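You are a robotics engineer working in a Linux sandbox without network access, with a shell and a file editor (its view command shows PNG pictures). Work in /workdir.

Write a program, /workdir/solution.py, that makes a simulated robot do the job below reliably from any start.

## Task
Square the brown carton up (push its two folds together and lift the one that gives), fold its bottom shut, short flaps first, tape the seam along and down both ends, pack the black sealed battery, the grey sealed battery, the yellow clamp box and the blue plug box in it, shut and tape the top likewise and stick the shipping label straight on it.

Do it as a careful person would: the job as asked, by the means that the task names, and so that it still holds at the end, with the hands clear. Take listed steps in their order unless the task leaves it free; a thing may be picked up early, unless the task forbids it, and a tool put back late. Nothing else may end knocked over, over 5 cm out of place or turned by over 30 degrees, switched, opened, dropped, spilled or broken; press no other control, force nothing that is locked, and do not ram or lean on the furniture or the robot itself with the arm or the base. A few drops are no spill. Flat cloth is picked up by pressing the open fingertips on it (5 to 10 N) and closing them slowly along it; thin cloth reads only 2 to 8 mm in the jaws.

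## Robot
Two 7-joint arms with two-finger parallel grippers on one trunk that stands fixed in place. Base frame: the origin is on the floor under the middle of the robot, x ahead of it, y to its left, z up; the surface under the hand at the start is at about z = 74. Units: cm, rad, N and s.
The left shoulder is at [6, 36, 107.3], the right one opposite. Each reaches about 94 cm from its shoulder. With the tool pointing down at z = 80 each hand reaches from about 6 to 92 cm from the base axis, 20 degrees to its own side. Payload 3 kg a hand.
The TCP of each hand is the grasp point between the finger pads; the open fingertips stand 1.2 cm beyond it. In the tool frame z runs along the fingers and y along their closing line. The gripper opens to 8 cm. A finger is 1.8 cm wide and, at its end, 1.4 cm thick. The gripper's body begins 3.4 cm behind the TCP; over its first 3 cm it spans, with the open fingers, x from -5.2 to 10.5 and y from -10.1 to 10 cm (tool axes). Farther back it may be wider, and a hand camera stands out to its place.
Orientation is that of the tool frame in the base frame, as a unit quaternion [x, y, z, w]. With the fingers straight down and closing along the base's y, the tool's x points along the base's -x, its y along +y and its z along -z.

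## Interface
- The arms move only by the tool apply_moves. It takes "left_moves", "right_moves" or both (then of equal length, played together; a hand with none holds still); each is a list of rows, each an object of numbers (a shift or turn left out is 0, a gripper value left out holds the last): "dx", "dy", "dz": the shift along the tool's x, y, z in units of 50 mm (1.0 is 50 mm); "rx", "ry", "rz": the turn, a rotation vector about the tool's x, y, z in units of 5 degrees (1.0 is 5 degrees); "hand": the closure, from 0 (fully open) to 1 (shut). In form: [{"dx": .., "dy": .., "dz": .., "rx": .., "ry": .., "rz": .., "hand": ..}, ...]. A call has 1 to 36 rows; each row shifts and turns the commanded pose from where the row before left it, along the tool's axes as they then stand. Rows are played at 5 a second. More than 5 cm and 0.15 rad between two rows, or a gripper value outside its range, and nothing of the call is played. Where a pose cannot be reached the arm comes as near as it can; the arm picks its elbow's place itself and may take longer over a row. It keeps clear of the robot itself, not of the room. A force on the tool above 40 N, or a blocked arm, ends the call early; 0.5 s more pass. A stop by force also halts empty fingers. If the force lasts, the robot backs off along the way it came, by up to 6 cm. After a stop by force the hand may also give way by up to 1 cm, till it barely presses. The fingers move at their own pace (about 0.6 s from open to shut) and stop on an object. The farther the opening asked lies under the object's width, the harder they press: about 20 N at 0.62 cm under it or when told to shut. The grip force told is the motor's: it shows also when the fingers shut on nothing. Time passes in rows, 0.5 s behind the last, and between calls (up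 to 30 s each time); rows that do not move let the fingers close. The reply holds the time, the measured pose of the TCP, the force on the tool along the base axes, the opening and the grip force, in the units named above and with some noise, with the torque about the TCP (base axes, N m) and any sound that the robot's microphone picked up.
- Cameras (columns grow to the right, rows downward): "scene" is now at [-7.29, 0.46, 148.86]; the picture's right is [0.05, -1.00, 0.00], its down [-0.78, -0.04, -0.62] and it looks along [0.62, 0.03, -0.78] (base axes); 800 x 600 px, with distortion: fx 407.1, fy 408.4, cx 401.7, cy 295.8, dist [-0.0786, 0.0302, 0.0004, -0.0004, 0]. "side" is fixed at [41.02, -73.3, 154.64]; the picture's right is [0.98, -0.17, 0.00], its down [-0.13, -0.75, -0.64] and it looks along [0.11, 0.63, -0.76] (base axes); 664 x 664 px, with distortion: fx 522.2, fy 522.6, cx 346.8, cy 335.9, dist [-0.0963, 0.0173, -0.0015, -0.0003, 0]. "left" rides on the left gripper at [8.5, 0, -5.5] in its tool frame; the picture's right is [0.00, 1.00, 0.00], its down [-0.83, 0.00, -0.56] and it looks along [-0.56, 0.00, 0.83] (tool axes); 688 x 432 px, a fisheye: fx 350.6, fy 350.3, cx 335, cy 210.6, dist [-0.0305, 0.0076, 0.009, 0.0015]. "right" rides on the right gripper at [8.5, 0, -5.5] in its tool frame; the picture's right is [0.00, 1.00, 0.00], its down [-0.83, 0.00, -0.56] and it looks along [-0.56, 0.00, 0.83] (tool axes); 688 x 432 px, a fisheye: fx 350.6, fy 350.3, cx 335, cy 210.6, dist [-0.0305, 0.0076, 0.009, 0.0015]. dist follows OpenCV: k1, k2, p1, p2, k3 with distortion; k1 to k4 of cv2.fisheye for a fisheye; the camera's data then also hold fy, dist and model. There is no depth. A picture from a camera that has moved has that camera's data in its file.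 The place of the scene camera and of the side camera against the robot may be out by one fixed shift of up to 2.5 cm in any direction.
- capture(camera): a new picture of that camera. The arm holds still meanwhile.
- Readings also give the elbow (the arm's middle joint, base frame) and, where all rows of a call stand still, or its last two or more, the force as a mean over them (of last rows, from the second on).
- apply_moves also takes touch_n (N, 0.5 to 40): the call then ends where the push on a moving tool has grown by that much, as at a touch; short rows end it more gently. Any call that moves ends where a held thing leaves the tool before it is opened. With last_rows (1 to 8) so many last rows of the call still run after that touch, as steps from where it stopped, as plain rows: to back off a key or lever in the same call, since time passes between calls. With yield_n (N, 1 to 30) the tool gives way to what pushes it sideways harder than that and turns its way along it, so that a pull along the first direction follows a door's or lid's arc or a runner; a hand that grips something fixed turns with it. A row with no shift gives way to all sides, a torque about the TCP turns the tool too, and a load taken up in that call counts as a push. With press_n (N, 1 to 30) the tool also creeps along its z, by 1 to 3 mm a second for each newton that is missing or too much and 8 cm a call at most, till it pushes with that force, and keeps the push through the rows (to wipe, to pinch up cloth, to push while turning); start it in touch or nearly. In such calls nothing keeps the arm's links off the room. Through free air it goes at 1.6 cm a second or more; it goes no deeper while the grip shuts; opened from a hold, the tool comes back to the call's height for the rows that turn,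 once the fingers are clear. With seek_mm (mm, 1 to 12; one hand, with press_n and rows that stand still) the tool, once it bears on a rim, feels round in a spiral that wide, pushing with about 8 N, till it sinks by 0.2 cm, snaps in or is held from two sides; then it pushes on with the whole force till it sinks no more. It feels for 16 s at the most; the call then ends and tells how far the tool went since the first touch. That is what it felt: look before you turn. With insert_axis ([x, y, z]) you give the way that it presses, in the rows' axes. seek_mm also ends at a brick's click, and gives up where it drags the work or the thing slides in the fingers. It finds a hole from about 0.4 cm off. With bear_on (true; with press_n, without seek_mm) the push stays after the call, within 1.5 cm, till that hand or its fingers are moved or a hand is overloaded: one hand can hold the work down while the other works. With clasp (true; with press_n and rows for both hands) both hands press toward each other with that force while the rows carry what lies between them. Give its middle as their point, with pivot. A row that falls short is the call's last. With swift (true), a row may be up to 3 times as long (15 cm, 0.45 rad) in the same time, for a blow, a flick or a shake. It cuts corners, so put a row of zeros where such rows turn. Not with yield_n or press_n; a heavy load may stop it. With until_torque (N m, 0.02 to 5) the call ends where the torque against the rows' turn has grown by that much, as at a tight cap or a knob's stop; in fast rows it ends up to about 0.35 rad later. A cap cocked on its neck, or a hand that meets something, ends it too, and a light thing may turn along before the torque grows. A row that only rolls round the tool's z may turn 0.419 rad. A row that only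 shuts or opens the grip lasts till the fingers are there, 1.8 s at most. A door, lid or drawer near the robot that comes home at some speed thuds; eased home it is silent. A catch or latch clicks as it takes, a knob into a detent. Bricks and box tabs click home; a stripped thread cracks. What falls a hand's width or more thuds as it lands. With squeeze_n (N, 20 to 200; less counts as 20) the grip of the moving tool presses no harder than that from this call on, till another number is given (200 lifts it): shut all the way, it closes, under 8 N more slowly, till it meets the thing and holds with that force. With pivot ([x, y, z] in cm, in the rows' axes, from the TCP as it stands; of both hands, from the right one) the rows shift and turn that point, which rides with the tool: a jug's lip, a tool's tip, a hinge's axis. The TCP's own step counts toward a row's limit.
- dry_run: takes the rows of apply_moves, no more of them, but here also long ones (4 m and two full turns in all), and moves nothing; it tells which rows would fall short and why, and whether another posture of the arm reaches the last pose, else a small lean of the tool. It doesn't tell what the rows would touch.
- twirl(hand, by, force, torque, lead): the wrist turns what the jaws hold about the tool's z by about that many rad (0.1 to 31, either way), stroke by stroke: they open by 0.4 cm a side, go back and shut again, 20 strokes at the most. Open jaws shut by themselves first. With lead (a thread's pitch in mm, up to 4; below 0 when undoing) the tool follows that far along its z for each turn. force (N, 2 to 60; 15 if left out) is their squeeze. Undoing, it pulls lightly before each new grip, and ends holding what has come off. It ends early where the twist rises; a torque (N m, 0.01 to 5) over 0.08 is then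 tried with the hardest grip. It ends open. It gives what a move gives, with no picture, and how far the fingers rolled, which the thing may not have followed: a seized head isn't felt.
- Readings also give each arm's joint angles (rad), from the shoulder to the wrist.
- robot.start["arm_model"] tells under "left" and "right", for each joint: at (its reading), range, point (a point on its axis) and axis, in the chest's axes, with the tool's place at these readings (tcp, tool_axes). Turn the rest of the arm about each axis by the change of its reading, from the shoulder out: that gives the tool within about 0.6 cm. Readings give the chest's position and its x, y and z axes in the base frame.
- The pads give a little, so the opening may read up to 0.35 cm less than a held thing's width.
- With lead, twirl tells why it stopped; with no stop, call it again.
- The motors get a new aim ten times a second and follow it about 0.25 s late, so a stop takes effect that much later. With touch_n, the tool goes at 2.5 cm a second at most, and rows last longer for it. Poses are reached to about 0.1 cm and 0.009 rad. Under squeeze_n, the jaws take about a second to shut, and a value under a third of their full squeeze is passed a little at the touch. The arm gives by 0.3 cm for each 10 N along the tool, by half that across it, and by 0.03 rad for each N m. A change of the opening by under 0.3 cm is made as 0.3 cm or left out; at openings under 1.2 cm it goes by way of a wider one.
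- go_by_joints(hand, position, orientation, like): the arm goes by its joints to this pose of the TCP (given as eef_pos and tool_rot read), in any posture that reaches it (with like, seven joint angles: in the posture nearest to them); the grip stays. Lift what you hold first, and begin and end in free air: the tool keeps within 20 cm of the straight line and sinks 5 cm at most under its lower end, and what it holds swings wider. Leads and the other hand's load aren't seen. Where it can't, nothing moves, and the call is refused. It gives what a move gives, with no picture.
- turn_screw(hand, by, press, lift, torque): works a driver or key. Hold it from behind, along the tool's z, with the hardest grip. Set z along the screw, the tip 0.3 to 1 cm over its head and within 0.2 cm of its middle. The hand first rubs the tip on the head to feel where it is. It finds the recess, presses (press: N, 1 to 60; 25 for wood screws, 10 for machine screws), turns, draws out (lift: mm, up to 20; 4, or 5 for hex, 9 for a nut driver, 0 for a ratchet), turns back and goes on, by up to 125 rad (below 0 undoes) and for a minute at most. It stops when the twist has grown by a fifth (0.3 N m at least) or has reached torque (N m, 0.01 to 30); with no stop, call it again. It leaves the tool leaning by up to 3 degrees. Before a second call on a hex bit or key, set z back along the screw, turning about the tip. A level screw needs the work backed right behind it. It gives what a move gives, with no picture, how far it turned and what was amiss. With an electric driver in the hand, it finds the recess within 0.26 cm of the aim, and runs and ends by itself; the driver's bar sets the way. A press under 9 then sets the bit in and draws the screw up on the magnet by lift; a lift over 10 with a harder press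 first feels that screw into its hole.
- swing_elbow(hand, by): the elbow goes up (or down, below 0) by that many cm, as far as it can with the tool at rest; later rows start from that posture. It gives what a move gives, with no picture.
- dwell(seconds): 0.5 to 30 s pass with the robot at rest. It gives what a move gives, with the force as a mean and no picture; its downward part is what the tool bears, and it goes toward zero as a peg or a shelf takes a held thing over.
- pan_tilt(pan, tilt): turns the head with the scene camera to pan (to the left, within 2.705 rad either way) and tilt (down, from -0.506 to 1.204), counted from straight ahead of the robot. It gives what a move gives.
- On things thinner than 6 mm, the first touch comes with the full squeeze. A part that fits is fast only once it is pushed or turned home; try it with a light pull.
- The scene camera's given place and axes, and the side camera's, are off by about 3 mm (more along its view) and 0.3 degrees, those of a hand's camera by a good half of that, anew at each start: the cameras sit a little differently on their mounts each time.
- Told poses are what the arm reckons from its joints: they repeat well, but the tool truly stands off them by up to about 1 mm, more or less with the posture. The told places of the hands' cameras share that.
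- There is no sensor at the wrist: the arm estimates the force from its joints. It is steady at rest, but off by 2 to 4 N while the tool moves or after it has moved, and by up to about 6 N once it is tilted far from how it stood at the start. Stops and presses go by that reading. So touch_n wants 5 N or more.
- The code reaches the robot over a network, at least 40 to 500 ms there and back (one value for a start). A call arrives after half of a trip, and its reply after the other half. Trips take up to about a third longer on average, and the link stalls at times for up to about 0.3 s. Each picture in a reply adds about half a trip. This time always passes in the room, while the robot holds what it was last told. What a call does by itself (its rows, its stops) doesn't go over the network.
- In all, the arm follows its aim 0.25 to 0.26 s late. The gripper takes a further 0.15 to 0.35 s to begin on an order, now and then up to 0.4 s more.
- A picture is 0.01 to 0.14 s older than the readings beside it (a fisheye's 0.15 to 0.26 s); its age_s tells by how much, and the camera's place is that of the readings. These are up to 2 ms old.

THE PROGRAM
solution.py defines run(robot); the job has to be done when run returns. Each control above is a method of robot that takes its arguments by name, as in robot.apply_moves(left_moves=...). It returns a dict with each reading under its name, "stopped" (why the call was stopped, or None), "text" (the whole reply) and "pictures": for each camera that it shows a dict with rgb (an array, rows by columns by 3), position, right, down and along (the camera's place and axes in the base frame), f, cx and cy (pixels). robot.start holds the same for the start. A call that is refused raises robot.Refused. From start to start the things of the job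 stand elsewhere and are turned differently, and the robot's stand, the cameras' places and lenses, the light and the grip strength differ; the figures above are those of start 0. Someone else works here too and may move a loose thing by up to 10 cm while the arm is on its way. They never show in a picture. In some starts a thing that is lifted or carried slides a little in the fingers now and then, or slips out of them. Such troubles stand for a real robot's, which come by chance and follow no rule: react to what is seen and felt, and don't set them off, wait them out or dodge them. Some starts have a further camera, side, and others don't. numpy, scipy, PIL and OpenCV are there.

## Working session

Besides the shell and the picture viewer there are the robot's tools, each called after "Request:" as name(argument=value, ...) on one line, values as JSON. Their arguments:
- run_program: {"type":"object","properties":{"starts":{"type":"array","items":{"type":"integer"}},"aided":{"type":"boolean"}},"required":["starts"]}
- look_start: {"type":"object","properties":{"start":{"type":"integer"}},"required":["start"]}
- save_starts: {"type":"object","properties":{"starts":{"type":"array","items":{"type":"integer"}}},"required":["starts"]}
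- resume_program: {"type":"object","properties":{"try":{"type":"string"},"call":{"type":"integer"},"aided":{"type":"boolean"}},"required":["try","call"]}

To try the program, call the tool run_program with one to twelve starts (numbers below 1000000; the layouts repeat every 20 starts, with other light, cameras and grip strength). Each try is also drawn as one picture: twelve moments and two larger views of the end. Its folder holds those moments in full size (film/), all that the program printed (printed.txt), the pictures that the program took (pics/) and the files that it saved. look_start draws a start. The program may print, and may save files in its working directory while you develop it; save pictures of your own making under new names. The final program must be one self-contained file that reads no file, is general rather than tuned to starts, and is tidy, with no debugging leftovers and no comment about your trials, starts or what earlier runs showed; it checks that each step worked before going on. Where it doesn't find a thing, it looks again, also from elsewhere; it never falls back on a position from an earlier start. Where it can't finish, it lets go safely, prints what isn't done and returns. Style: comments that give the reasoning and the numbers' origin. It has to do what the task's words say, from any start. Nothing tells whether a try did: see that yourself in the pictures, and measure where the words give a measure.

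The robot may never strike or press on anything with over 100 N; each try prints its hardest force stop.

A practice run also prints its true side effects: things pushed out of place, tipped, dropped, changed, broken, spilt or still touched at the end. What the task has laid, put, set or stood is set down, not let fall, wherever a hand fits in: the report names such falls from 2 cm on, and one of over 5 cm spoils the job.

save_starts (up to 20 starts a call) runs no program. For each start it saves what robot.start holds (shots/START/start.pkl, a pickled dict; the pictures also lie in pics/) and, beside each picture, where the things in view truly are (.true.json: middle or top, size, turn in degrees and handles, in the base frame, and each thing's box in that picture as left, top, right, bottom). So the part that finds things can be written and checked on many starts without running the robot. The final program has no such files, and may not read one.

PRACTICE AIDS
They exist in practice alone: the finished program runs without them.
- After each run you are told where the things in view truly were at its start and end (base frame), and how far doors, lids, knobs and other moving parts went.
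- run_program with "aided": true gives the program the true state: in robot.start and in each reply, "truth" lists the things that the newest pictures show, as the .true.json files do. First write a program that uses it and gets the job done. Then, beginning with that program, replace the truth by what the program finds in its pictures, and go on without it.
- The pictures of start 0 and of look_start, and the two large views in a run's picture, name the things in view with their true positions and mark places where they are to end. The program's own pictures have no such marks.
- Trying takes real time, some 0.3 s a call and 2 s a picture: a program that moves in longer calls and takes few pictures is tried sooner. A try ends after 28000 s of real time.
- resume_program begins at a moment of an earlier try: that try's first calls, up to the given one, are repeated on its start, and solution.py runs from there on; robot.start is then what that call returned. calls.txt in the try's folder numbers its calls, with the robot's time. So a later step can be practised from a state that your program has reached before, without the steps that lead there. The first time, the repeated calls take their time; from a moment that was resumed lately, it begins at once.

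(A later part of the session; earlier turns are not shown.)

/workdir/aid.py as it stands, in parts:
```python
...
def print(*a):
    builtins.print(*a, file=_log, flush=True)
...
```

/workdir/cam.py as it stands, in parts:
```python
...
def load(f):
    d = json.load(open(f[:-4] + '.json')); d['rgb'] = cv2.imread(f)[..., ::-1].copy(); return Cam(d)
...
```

```bash
cd /workdir && ls && cat base.py && cat aid.py && cat e7.py
```

```text
aid.py
base.py
cam.py
camlib.py
e1.py
e2.py
e3.py
e4.py
e5.py
e6.py
e7.py
k1.py
kin.py
mont.py
pics
runs
rv.py
shots
solution.py
start0
t1.py
v
import math, json, pickle
import numpy as np
import cv2
from scipy.spatial.transform import Rotation as Rot, Slerp

def unit(v):
    v = np.asarray(v, float); return v / np.linalg.norm(v)
def V(*a): return np.array(a, float)
def rot(axis, deg): return Rot.from_rotvec(unit(axis) * math.radians(deg)).as_matrix()
def frame(z, x=None, y=None):
    z = unit(z)
    if x is not None:
        x = np.asarray(x, float); x = unit(x - z * (x @ z)); y = np.cross(z, x)
    else:
        y = np.asarray(y, float); y = unit(y - z * (y @ z)); x = np.cross(y, z)
    return np.column_stack([x, y, z])
X, Y, Z = np.eye(3)
DOWN = frame(-Z, x=-X)

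class Bot:
    def __init__(s, robot):
        s.r = robot; s.last = robot.start; s.cmd = {h: s.pose(h) for h in ('left', 'right')}
    def pose(s, h):
        return np.array(s.last[h + '_eef_pos'], float), Rot.from_quat(s.last[h + '_tool_rot']).as_matrix()
    def force(s, h): return np.array(s.last[h + '_force'], float)
    def gap(s, h): return s.last[h + '_finger_gap']
    def take(s, rep):
        s.last = {**s.last, **rep}; return rep
    def rows(s, start, poses, hand=None):
        p, R = start; out = []
        for q, Q in poses:
            d = R.T @ (q - p) / 5; w = Rot.from_matrix(R.T @ Q).as_rotvec() / math.radians(5)
            row = dict(dx=d[0], dy=d[1], dz=d[2], rx=w[0], ry=w[1], rz=w[2])
            row = {k: float(v) for k, v in row.items()}
            if hand is not None: row['hand'] = hand
            out.append(row); p, R = q, Q
        return out
    def go(s, left=None, right=None, step=3.0, turn=7.0, hand=None, **kw):
        """left/right: lists of waypoints (p,R), equal length"""
        tg = {h: (w if isinstance(w, list) else [w]) for h, w in (('left', left), ('right', right)) if w is not None}
        cur = {h: s.cmd[h] for h in tg}; path = {h: [] for h in tg}
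        for i in range(len(next(iter(tg.values())))):
            n = 1
            for h in tg:
                q, Q = tg[h][i]; p, R = cur[h]
                if Q is None: Q = R
                tg[h][i] = (np.array(q, float), Q)
                n = max(n, math.ceil(np.linalg.norm(q - p) / step), math.ceil(math.degrees(Rot.from_matrix(R.T @ Q).magnitude()) / turn))
            for h in tg:
                q, Q = tg[h][i]; p, R = cur[h]; w = Rot.from_matrix(R.T @ Q).as_rotvec()
                path[h] += [(p + (q - p) * k / n, R @ Rot.from_rotvec(w * k / n).as_matrix()) for k in range(1, n + 1)]
                cur[h] = (q, Q)
        n = len(next(iter(path.values())))
        for a in range(0, n, 36):
            rep = s.take(s.r.apply_moves(**{h + '_moves': s.rows(s.cmd[h], path[h][a:a + 36], hand) for h in tg}, **kw))
            for h in tg: s.cmd[h] = s.pose(h) if rep['stopped'] or 'press_n' in kw or 'yield_n' in kw else path[h][a:a + 36][-1]
            if rep['stopped']: break
        return rep
    def grip(s, h, c, n=1, **kw):
        return s.take(s.r.apply_moves(**{h + '_moves': [dict(hand=c)] * n}, **kw))
    def still(s, h='right', n=2):
        return s.take(s.r.apply_moves(**{h + '_moves': [dict(dx=0.0)] * n}))
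    def snap(s, cam):
        rep = s.r.capture(camera=cam); s.take(rep); return rep['pictures'][cam]
    def show(s, tag=''):
        L = s.last
        print(tag, 't=%.1f' % L['time_s'], *['%s %s F%s g%.2f' % (h[0], L[h + '_eef_pos'], L[h + '_force'], L[h + '_finger_gap']) for h in ('left', 'right')], L['stopped'] or '')

def look_pose(cam_at, target, up_x):
    """tool pose that puts the hand camera at cam_at looking at target; tool x roughly along up_x"""
    a = unit(np.asarray(target, float) - cam_at)
    C = frame(a, x=up_x)
    Ct = frame(V(-0.5625, 0, 0.8268), y=Y)
    R = C @ Ct.T
    return np.asarray(cam_at) - R @ V(8.5, 0, -5.5), R
def T(b):
    return {t['name']: t for t in b.last.get('truth', [])}
def st(b, tag='', cam=None):
    if cam:
        for c in cam.split(): b.snap(c)
    t = T(b); o = []
    for n, v in t.items():
        if n == 'brown carton': o.append('C%s y%d t%s' % (v['centre'], v['yaw'], v['tilt']))
        elif n.startswith('brown') and 'now' in v and (abs(v['now']) >= 1) and n != 'brown carton back wall': o.append('%s=%d' % (''.join(w[:1] for k, w in enumerate(n.split()[2:])), v['now']))
    L = b.last
    print(tag, ' '.join(sorted(o)), '|', L['left_force'], L['right_force'], (L['stopped'] or '')[:110].replace('stopped in ','').replace('the force on the tool','F'))
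def tilt(d, t): # tool pointing down and toward d by t deg
    return d*math.sin(math.radians(t)) - Z*math.cos(math.radians(t))
def at(p, R, off): return (p - R @ V(*off), R)
import builtins
_log = open('log.txt', 'w')
def print(*a):
    builtins.print(*a, file=_log, flush=True)
def th(b, name):
    t = T(b).get(name)
    return t and {k: t[k] for k in ('centre','yaw','tilt','size','handles') if k in t}
def variant(b): return {429.5:0,390.1:1,421.9:2,435.5:3,412.4:4,334.2:5}[b.r.start['pictures']['scene']['f']]
def yawv(d): return V(math.cos(math.radians(d)), math.sin(math.radians(d)), 0)
def move_item(b, name, to, yaw2):
    t = T(b)[name]; c = V(*t['centre']); z = 74 + t['size'][2] - 1.8
    def R(yaw):
        a = yawv(yaw); return frame(-Z, x=a if a[0] < 0 else -a)
    b.go(left=[(V(c[0],c[1],90),R(t['yaw'])),(V(c[0],c[1],z),R(t['yaw']))], hand=0, step=4.5, turn=8)
    b.grip('left',1,n=2)
    b.go(left=[(V(c[0],c[1],z+8),None),(V(*to,z+8),R(yaw2)),(V(*to,z+.1),R(yaw2))], step=4.5, turn=8)
    b.grip('left',0); b.go(left=(V(*to,92),None), step=4.5)
def wall(b):
    t=T(b); return t.get('brown carton left wall',t.get('brown carton right wall',{})).get('now')
def cframe(b):
    c = T(b)['brown carton']; u = yawv(c['yaw']); return V(c['centre'][0], c['centre'][1], 74), u, np.cross(Z, u)
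ITEMS=['black sealed battery','grey sealed battery','yellow clamp box','blue plug box']
def run(robot):
    b = Bot(robot)
    o,u,v = cframe(b)
    lay={37:13,49:5,58:17,46:15}[round(o[0])]
    x0,y0={13:(42,9),5:(49,14),17:(56,14),15:(46,6)}[lay]
    def P(a, bb, h): return o + a*u + bb*v + h*Z
    for n,to,yaw in {13:[(2,(72,52),90)],5:[(0,(82,50),90)],17:[(0,(85,58),0)],15:[(0,(75,46),90),(3,(64,50),90),(1,(78,30),0)]}[lay]:
        for i in range(2):
            if np.hypot(*(V(*T(b)[ITEMS[n]]['centre'][:2])-to))>2: move_item(b,ITEMS[n],to,yaw)
    Rl=frame(-Z,x=-u); Rr=frame(-Z,x=u)
    b.go(left=[(P(-9,0,14),Rl),(P(-9,0,2.5),Rl)], right=[(P(11,0,14),Rr),(P(11,0,2.9),Rr)], hand=0, step=4.5)
    b.go(left=(P(-9,0,1.0),Rl), step=.3, touch_n=7); b.show()
    b.go(right=(P(11,0,1.0),Rr), step=.3, touch_n=7); b.show()
    pl,pr=b.pose('left')[0]-.35*Z,b.pose('right')[0]-.35*Z
    b.go(left=(pl,Rl),right=(pr,Rr)); st(b,'pressed')
    a=-90-math.degrees(math.atan2(u[1],u[0])); o2=V(x0,y0,74)
    def D(t): Q=rot(Z,a*t); c=o+(o2-o)*t; return (c+Q@(pl-o),Q@Rl),(c+Q@(pr-o),Q@Rr)
    for ts in ((.25,.5),(.75,1)):
        b.go(left=[D(t)[0] for t in ts],right=[D(t)[1] for t in ts],step=1.5,turn=3); st(b,'drag')
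    b.go(left=(D(1)[0][0]+9*Z,None),right=(D(1)[1][0]+9*Z,None))
    o,u,v = cframe(b)
    def RR(t): return frame(tilt(-u, t), x=-u+.01*Z)
    def RL(t): return frame(tilt(u, t), x=-u-.01*Z)
    C=(0.9,0,1.2); CL=(-0.9,0,1.2); M=(0,0,1.2)
    def Lp(t,a=-12.1,h=.12): return at(P(a,0,h+1.8*math.sin(math.radians(t))), RL(t), CL)
    b.go(left=[Lp(5,-12.6,8),Lp(5,-12.6,1.2)], right=[at(P(30.,0,9), RR(12), C),at(P(30.,0,2), RR(12), C)], hand=0.2, step=4, turn=8)
    b.go(left=Lp(5,-12.3), right=at(P(29.6,0,1.1), RR(12), C))
    b.go(right=at(P(27.5,0,1.1), RR(12), C), step=.25, touch_n=8); st(b,'touch')
    p,R=b.pose('right'); a0=(p+R@V(*C)-o)@u; print('a0',a0)
    A=a0-41.0
    def Rp(phi,th,dd=0,t=12,off=(0,0)):
        f=math.radians(phi); x,z=24+17*math.cos(f),17*math.sin(f); d=math.hypot(x,z)+dd; ps=math.atan2(z,x)+math.radians(th)
        return at(P(A+d*math.cos(ps)+off[0],0,.48+d*math.sin(ps)+off[1]),RR(t),C)
    b.go(right=[Rp(*a) for a in [(2,0,-.4),(4,.5,-.7),(8,1,-.7),(14,2,-.6),(22,2,-.4),(30,2,-.3)]], step=.5); st(b,30)
    if wall(b)<10: return
    ph=(40,50,60,68,75)
    b.go(left=[Lp(t,-12.5) for t in (12,20,26,26,26)], right=[Rp(f,1.,0,12-max(0,f-40)*.2) for f in ph], step=1.5, turn=5); st(b,75)
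    b.go(right=Rp(75,0,0,5,(0,-.25))); st(b,'press')
    b.go(left=[Lp(26,-14,1),Lp(20,-25,22)], step=3, turn=7); st(b,'left away')
    def arc(f,dz=0): return Rp(f,0,0,5,(0,dz))
    b.go(right=[arc(f,-.35) for f in (80,85,90,95,100)], step=1.5); st(b,100)
    for top in (130,137,143):
        ph=list(range(105,top,5))+[top]
        b.go(right=[arc(f,-.2) for f in ph], step=1.5); st(b,top)
        b.go(right=[arc(f,-.1) for f in ph[::-1]+[100,95,90]], step=1.5); st(b,90)
        b.go(right=[arc(85,.1),arc(85,.6)], step=.3); b.still(n=5); st(b,'free')
        f=wall(b)
        if f>84 or top==143: break
        b.go(right=[arc(f,.6),arc(f,-.35)], step=1); st(b,'again')
        b.go(right=[arc(g,-.35) for g in np.linspace(f,100,5)], step=1.5); st(b,100)
    b.go(right=(b.cmd['right'][0]+4*Z,None)); b.take(robot.dwell(seconds=4)); st(b,'dwell')
    o,u,v = cframe(b)
    L,Rr=frame(u,x=Z),frame(-u,x=Z)
    def both(g,h): return dict(left=at(P(-12.35-g,0,h),L,M), right=at(P(12.35+g,0,h),Rr,M))
    b.go(left=(P(-22,0,22),frame(tilt(u,30),x=-v)), right=at(P(19,0,22),RR(45),M),step=4,turn=8)
    b.go(**both(5,14), hand=0.1, step=4,turn=8); b.go(**both(1,11.5), step=2); st(b,'near')
    b.go(**both(-.4,11.5), step=.4); st(b,'clasp')
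    l0,r0=b.cmd['left'],b.cmd['right']; c=P(0,0,8.85)
    def turn(p,a,h): Q=rot(-u,a); return (c+(h-8.85)*Z+Q@(p[0]-c),Q@p[1])
    for seq in ([(0,10.5),(15,13.7),(30,16),(45,17.4)],[(60,17.6),(75,16.8),(90,14.6)]):
        b.go(left=[turn(l0,*s) for s in seq], right=[turn(r0,*s) for s in seq], step=2.5, turn=5); st(b,'turn %s'%(seq[-1],))
    l1,r1=b.cmd['left'],b.cmd['right']
    b.go(left=(l1[0]-.9*Z,l1[1]), right=(r1[0]-.9*Z,r1[1]), step=.4); st(b,'down')
    b.go(left=(l1[0]-.9*Z-u*1.,l1[1]), right=(r1[0]-.9*Z+u*1.,r1[1]), step=.4); st(b,'release')
    b.go(left=(l1[0]-.9*Z-u*6,l1[1]), right=(r1[0]-.9*Z+u*6,r1[1]), step=2); st(b,'away')
    b.take(robot.dwell(seconds=3)); st(b,'dwell')
```

```bash
cd /workdir && cat camlib.py && cat kin.py && cat rv.py && cat mont.py && ls runs && ls runs/015_start5 runs/015_start5/* | head -60
```

```text
import json, cv2, numpy as np
class Cam:
    def __init__(s, d):
        s.p = np.array(d['position'], float)
        s.R = np.array([d['right'], d['down'], d['along']], float)
        s.K = np.array([[d['f'], 0, d['cx']], [0, d.get('fy', d['f']), d['cy']], [0, 0, 1.0]])
        s.fish = d.get('model') == 'fisheye'
        s.D = np.array(d.get('dist', [0] * 5), float)
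        s.rgb = d.get('rgb')
    def project(s, P):
        P = np.asarray(P, float); c = (P.reshape(-1, 3) - s.p) @ s.R.T
        if s.fish:
            r = np.hypot(c[:, 0], c[:, 1]) + 1e-9; t = np.arctan2(r, c[:, 2]); k = s.D
            td = t * (1 + k[0] * t**2 + k[1] * t**4 + k[2] * t**6 + k[3] * t**8)
            x, y = c[:, 0] * td / r, c[:, 1] * td / r
        else:
            z = np.maximum(c[:, 2], 1e-3); a, b = c[:, 0] / z, c[:, 1] / z; r2 = a * a + b * b; k1, k2, p1, p2, k3 = s.D
            g = 1 + k1 * r2 + k2 * r2**2 + k3 * r2**3
            x = a * g + 2 * p1 * a * b + p2 * (r2 + 2 * a * a); y = b * g + p1 * (r2 + 2 * b * b) + 2 * p2 * a * b
        return np.stack([s.K[0, 0] * x + s.K[0, 2], s.K[1, 1] * y + s.K[1, 2]], -1).reshape(P.shape[:-1] + (2,))
    def rays(s, uv):
        uv = np.asarray(uv, float).reshape(-1, 1, 2)
        n = (cv2.fisheye.undistortPoints(uv, s.K, s.D) if s.fish else cv2.undistortPoints(uv, s.K, s.D)).reshape(-1, 2)
        d = np.c_[n, np.ones(len(n))] @ s.R
        return d / np.linalg.norm(d, axis=1, keepdims=True)
    def on_plane(s, uv, p0, n=(0, 0, 1)):
        if np.isscalar(p0): p0 = np.array([0, 0, p0])
        d = s.rays(uv); n = np.asarray(n, float)
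        return s.p + d * (((p0 - s.p) @ n) / (d @ n))[:, None]
    def ortho(s, o, ex, ey, w, h, res=0.1):
        """picture of the plane through o; columns along ex, rows along ey, centred"""
        a, b = np.meshgrid((np.arange(int(w / res)) + .5) * res - w / 2, (np.arange(int(h / res)) + .5) * res - h / 2)
        uv = s.project(np.asarray(o, float) + a[..., None] * np.asarray(ex, float) + b[..., None] * np.asarray(ey, float)).astype(np.float32)
        return cv2.remap(s.rgb, uv[..., 0], uv[..., 1], cv2.INTER_CUBIC)
import pickle, numpy as np, math
from base import *
from scipy.optimize import least_squares
S0=pickle.load(open('/workdir/shots/0/start.pkl','rb'))
CH=np.array(S0['chest position'])
def rod(a,t):
    K=np.array([[0,-a[2],a[1]],[a[2],0,-a[0]],[-a[1],a[0],0]]); return np.eye(3)+math.sin(t)*K+(1-math.cos(t))*K@K
class Arm:
    def __init__(s,h):
        m=S0['arm_model'][h]; s.at=np.array(m['at']); s.rng=np.array(m['range']); s.pt=np.array(m['point'])+CH
        s.ax=np.array([unit(a) for a in m['axis']]); s.tcp=np.array(m['tcp'])+CH; s.T=Rot.from_matrix(np.array(m['tool_axes']).T).as_matrix()
    def fk(s,q):
        R=np.eye(3); t=np.zeros(3); P=[]; A=[]
        for i in range(7):
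            P.append(R@s.pt[i]+t); A.append(R@s.ax[i])
            Q=rod(s.ax[i],q[i]-s.at[i]); t=t+R@(s.pt[i]-Q@s.pt[i]); R=R@Q
        return R@s.tcp+t, R@s.T, np.array(P), np.array(A)
    def margin(s,q): return np.minimum(q-s.rng[:,0], s.rng[:,1]-q)
    def step(s,q,p,R,n=8):
        for _ in range(n):
            a,B,P,A=s.fk(q); e=np.r_[(p-a)/30, Rot.from_matrix(R@B.T).as_rotvec()]
            J=np.vstack([np.cross(A,a-P).T/30, A.T]); Ji=J.T@np.linalg.inv(J@J.T+1e-4*np.eye(6))
            lo=np.maximum(0,0.6-(q-s.rng[:,0])); hi=np.maximum(0,0.6-(s.rng[:,1]-q))
            g=(lo-hi)*0.3+0.004*(s.at-q)
            dq=Ji@e+(np.eye(7)-Ji@J)@g; dq*=min(1,0.3/np.abs(dq).max())
            q=np.clip(q+dq,s.rng[:,0],s.rng[:,1])
        a,B,P,A=s.fk(q)
        return q, np.linalg.norm(p-a), math.degrees(Rot.from_matrix(R@B.T).magnitude())
    def follow(s,way,q=None,verbose=True):
        q=s.at.copy() if q is None else q; p,R=s.fk(q)[:2]; out=[]
        for a,B in way:
            w=Rot.from_matrix(R.T@B).as_rotvec(); n=max(1,math.ceil(np.linalg.norm(a-p)/3),math.ceil(np.linalg.norm(w)/.12)); we=wr=0; mm=9
            for k in range(1,n+1):
                q,e,r=s.step(q,p+(a-p)*k/n,R@Rot.from_rotvec(w*k/n).as_matrix()); we=max(we,e); wr=max(wr,r); mm=min(mm,s.margin(q).min())
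            p,R=a,B; P=s.fk(q)[2]; out.append((we,wr,mm))
            if verbose: print(np.round(a,0),'err %.1f %.0f'%(we,wr),'q',np.round(q,2),'m%d %.2f'%(s.margin(q).argmin()+1,mm),'elb',np.round(P[3]),'wr',np.round(P[4]))
        s.q=q; return np.array(out)
LA,RA=Arm('left'),Arm('right')
def tilt(d, t): return d*math.sin(math.radians(t)) - Z*math.cos(math.radians(t))
import sys,glob,cv2,numpy as np,os
# usage: rv.py out cols width rot pattern...   (latest run if run='L')
def latest(k=0): return sorted(glob.glob('runs/*'))[-1-k]
if __name__=='__main__':
    from mont import mont
    run=sys.argv[1]; run=latest() if run=='L' else glob.glob('runs/'+run+'*')[0]
    cols=int(sys.argv[2]); w=int(sys.argv[3]) or None
    fs=[]
    for p in sys.argv[4:]: fs+=sorted(glob.glob(run+'/'+p))
    print(run,[os.path.basename(f) for f in fs])
    mont(fs,'v/a.png',cols,w)
import sys, cv2, numpy as np
def mont(files, out, cols=3, w=None, crop=None):
    ims=[]
    for f in files:
        im=cv2.imread(f)
        if crop: im=im[crop[1]:crop[3],crop[0]:crop[2]]
        if w: im=cv2.resize(im,(w,int(im.shape[0]*w/im.shape[1])),interpolation=cv2.INTER_AREA if w<im.shape[1] else cv2.INTER_CUBIC)
        im=im.copy()
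        cv2.putText(im,f[-28:],(3,14),0,0.45,(0,255,255),1)
        ims.append(im)
    H=max(i.shape[0] for i in ims); W=max(i.shape[1] for i in ims)
    rows=(len(ims)+cols-1)//cols
    M=np.zeros((rows*H,cols*W,3),np.uint8)
    for k,i in enumerate(ims):
        M[k//cols*H:k//cols*H+i.shape[0],k%cols*W:k%cols*W+i.shape[1]]=i
    cv2.imwrite(out,M)
if __name__=='__main__':
    mont(sys.argv[4:],sys.argv[1],int(sys.argv[2]),int(sys.argv[3]) or None)
002_start0
003_start0
004_start0
005_start0
006_start13
007_start13
007_start17
008_start0
008_start1
008_start13
009_start0
009_start1
009_start13
011_start13
011_start33
011_start53
011_start73
012_start13
012_start33
013_start13
013_start33
013_start53
013_start73
014_start13
014_start33
014_start53
014_start73
015_start15
015_start17
015_start33
015_start5
runs/015_start5/calls.txt
runs/015_start5/film.png
runs/015_start5/log.txt
runs/015_start5/printed.txt
runs/015_start5/solution.py

runs/015_start5:
calls.txt
film
film.png
log.txt
pics
printed.txt
solution.py

runs/015_start5/film:
00_0s.png
01_17s.png
02_23s.png
03_38s.png
04_51s.png
05_59s.png
06_71s.png
07_78s.png
08_90s.png
09_104s.png
10_109s.png
11_120s.png

runs/015_start5/pics:
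000_left.json
000_left.png
000_right.json
000_right.png
000_scene.json
000_scene.png
000_side.json
000_side.png
```

View /workdir/start0/pics/000_scene.png

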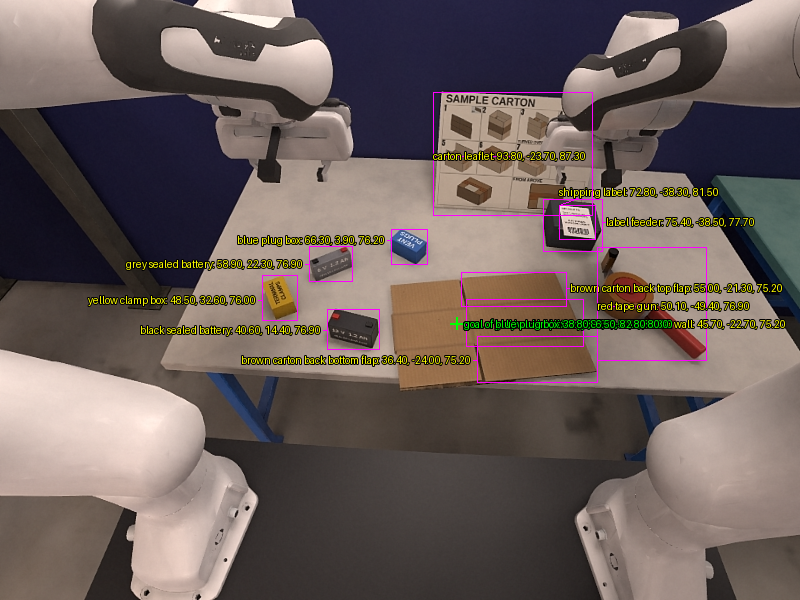

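```bash
cd /workdir && python3 -c "
import json
d=json.load(open('shots/0/pics/000_scene.true.json'))
for t in d if isinstance(d,list) else d.get('things',d): print({k:v for k,v in t.items() if k!='box'})
"; ls v; cat runs/014_start13/log.txt; cat runs/014_start13/printed.txt | tail -30
```

```text
{'name': 'brown carton', 'centre': [43.2, -5.8, 74.2], 'size': [24.0, 10.1, 0.4], 'yaw': -82.0, 'tilt': 0, 'foot_top_z': [74.0, 74.3]}
{'name': 'black sealed battery', 'centre': [40.6, 14.4, 76.9], 'size': [9.7, 4.3, 5.8], 'yaw': 77.0, 'tilt': 0, 'foot_top_z': [74.0, 79.8]}
{'name': 'brown carton inside', 'top': [38.8, -6.5, 82.8], 'size': [22.8, 15.8], 'yaw': -82.0}
{'name': 'grey sealed battery', 'centre': [58.9, 22.3, 76.9], 'size': [9.7, 2.5, 5.8], 'yaw': -57.0, 'tilt': 0, 'foot_top_z': [74.0, 79.8]}
{'name': 'yellow clamp box', 'centre': [48.5, 32.6, 76.0], 'size': [8.5, 5.0, 4.0], 'yaw': 30.0, 'tilt': 0, 'foot_top_z': [74.0, 78.0]}
{'name': 'blue plug box', 'centre': [66.3, 3.9, 76.2], 'size': [8.0, 4.5, 4.5], 'yaw': 57.0, 'tilt': 0, 'foot_top_z': [74.0, 78.5]}
{'name': 'shipping label', 'centre': [72.8, -38.3, 81.5], 'size': [7.6, 11.4, 0.0], 'yaw': -95.0, 'tilt': 0, 'foot_top_z': [81.4, 81.6]}
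{'name': 'brown carton right top flap', 'centre': [55.1, -24.8, 74.5], 'handles': [[58.5, -24.3, 74.5]], 'moves': 'turns', 'axis': [0.14, -0.99, 0.03], 'pivot': [50.8, -25.5, 74.5], 'now': -0.0, 'shut_open': [90.0, 0.0]}
{'name': 'brown carton back top flap', 'centre': [55.0, -21.3, 75.2], 'handles': [[58.4, -20.8, 75.2]], 'moves': 'turns', 'axis': [-0.14, 0.99, 0.0], 'pivot': [50.7, -21.9, 75.2], 'now': 0.0, 'shut_open': [90.0, 0.0]}
{'name': 'label feeder', 'centre': [75.4, -38.5, 77.7], 'size': [12.0, 11.8, 7.5], 'yaw': -95.0, 'tilt': 0, 'foot_top_z': [74.0, 81.5]}
{'name': 'brown carton right wall', 'centre': [46.2, -26.2, 74.5], 'moves': 'turns', 'axis': [-0.99, -0.14, 0.0], 'pivot': [44.9, -17.7, 74.3], 'now': 2.0, 'shut_open': [90.0, 0.0]}
{'name': 'red tape gun', 'centre': [50.1, -49.4, 76.9], 'size': [30.7, 12.5, 5.8], 'yaw': 31.0, 'tilt': 0, 'foot_top_z': [74.0, 79.8], 'handles': [[43.0, -55.8, 76.9]]}
{'name': 'brown carton back wall', 'centre': [45.7, -22.7, 75.2], 'moves': 'turns', 'axis': [-0.99, -0.14, 0.0], 'pivot': [47.4, -34.5, 75.0], 'now': 178.0, 'shut_open': [90.0, 0.0]}
{'name': 'brown carton right bottom flap', 'centre': [37.3, -27.4, 74.5], 'handles': [[33.4, -25.2, 74.4]], 'moves': 'turns', 'axis': [-0.14, 0.99, -0.03], 'pivot': [41.5, -26.8, 74.5], 'now': -0.0, 'shut_open': [90.0, 0.0]}
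{'name': 'brown carton back bottom flap', 'centre': [36.4, -24.0, 75.2], 'handles': [[33.5, -28.4, 75.2]], 'moves': 'turns', 'axis': [0.14, -0.99, 0.0], 'pivot': [40.7, -23.4, 75.2], 'now': 0.0, 'shut_open': [90.0, 0.0]}
{'name': 'carton leaflet', 'centre': [93.8, -23.7, 87.3], 'size': [42.0, 19.3, 26.5], 'yaw': -91.0, 'tilt': 0, 'foot_top_z': [74.0, 100.5]}
a.png
all.png
b.png
touch C[36.7, 7.1, 74.2] y-91 t0 lw=2 rw=2 | [0.9, -1.5, 0.5] [1.0, -1.3, 1.1] stopped in row 7 (right hand): the force on the to
a0 28.470959295351662
30 C[36.7, 7.2, 74.5] y-91 t2 lw=30 rw=30 | [-0.7, 3.1, 0.1] [0.4, -6.5, -0.3] 
86 C[36.8, 7.3, 74.9] y-91 t0 lw=62 rw=62 | [0.5, 0.7, -1.0] [0.4, -2.9, 1.4] stopped in row 11 (left hand): the force on the to
pre C[36.5, -3.6, 76.4] y-91 t2 lw=120 rw=120 | [1.1, 8.3, -1.0] [1.0, -10.6, 1.9] 
press C[36.5, -4.5, 76.7] y-91 t1 lw=125 rw=125 | [0.2, 8.3, -1.2] [1.1, -8.8, 1.9] 
 t=17.1 l [37.06, 20.83, 75.5] F[0.2, 8.3, -1.2] g6.40 r [36.52, -7.27, 92.06] F[1.1, -8.8, 1.9] g6.40 
left away C[36.6, 0.8, 74.2] y-91 t0 lw=108 rw=108 | [3.3, -1.1, 2.0] [-0.7, 1.1, 7.9] 
at 100 C[36.7, 3.0, 74.2] y-91 t0 lw=113 rw=113 | [4.0, -0.5, 1.9] [0.4, -2.1, 4.0] 
at 110 C[36.7, 5.2, 74.2] y-91 t0 lw=116 rw=116 | [3.9, 0.2, 1.5] [0.3, -2.4, 0.4] 
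at 100 C[36.7, 2.9, 74.2] y-91 t0 lw=115 rw=115 | [3.3, -0.7, 1.8] [1.5, 2.6, 6.5] 
at 90 C[36.7, 1.2, 74.2] y-91 t0 lw=110 rw=110 | [3.3, -0.8, 2.0] [0.8, 3.4, 8.8] 
lift C[36.7, 1.5, 74.2] y-91 t0 lw=108 rw=108 | [3.4, -0.2, 2.8] [2.3, 0.3, -0.2] 
lift C[36.7, 1.5, 74.2] y-91 t0 lw=61 rw=61 | [3.4, -0.1, 2.8] [0.1, -2.0, -0.2] 
dwell C[36.7, 1.5, 74.2] y-91 t0 lw=56 rw=56 | [3.4, -0.1, 2.8] [0.1, -2.0, -0.3] 
dwell C[36.7, 1.5, 74.2] y-91 t0 lw=56 rw=56 | [3.4, -0.1, 2.8] [0.0, -2.2, -0.4] 
dwell C[36.7, 1.5, 74.2] y-91 t0 lw=56 rw=56 | [3.3, -0.1, 2.8] [0.2, -2.1, -0.4] 
```

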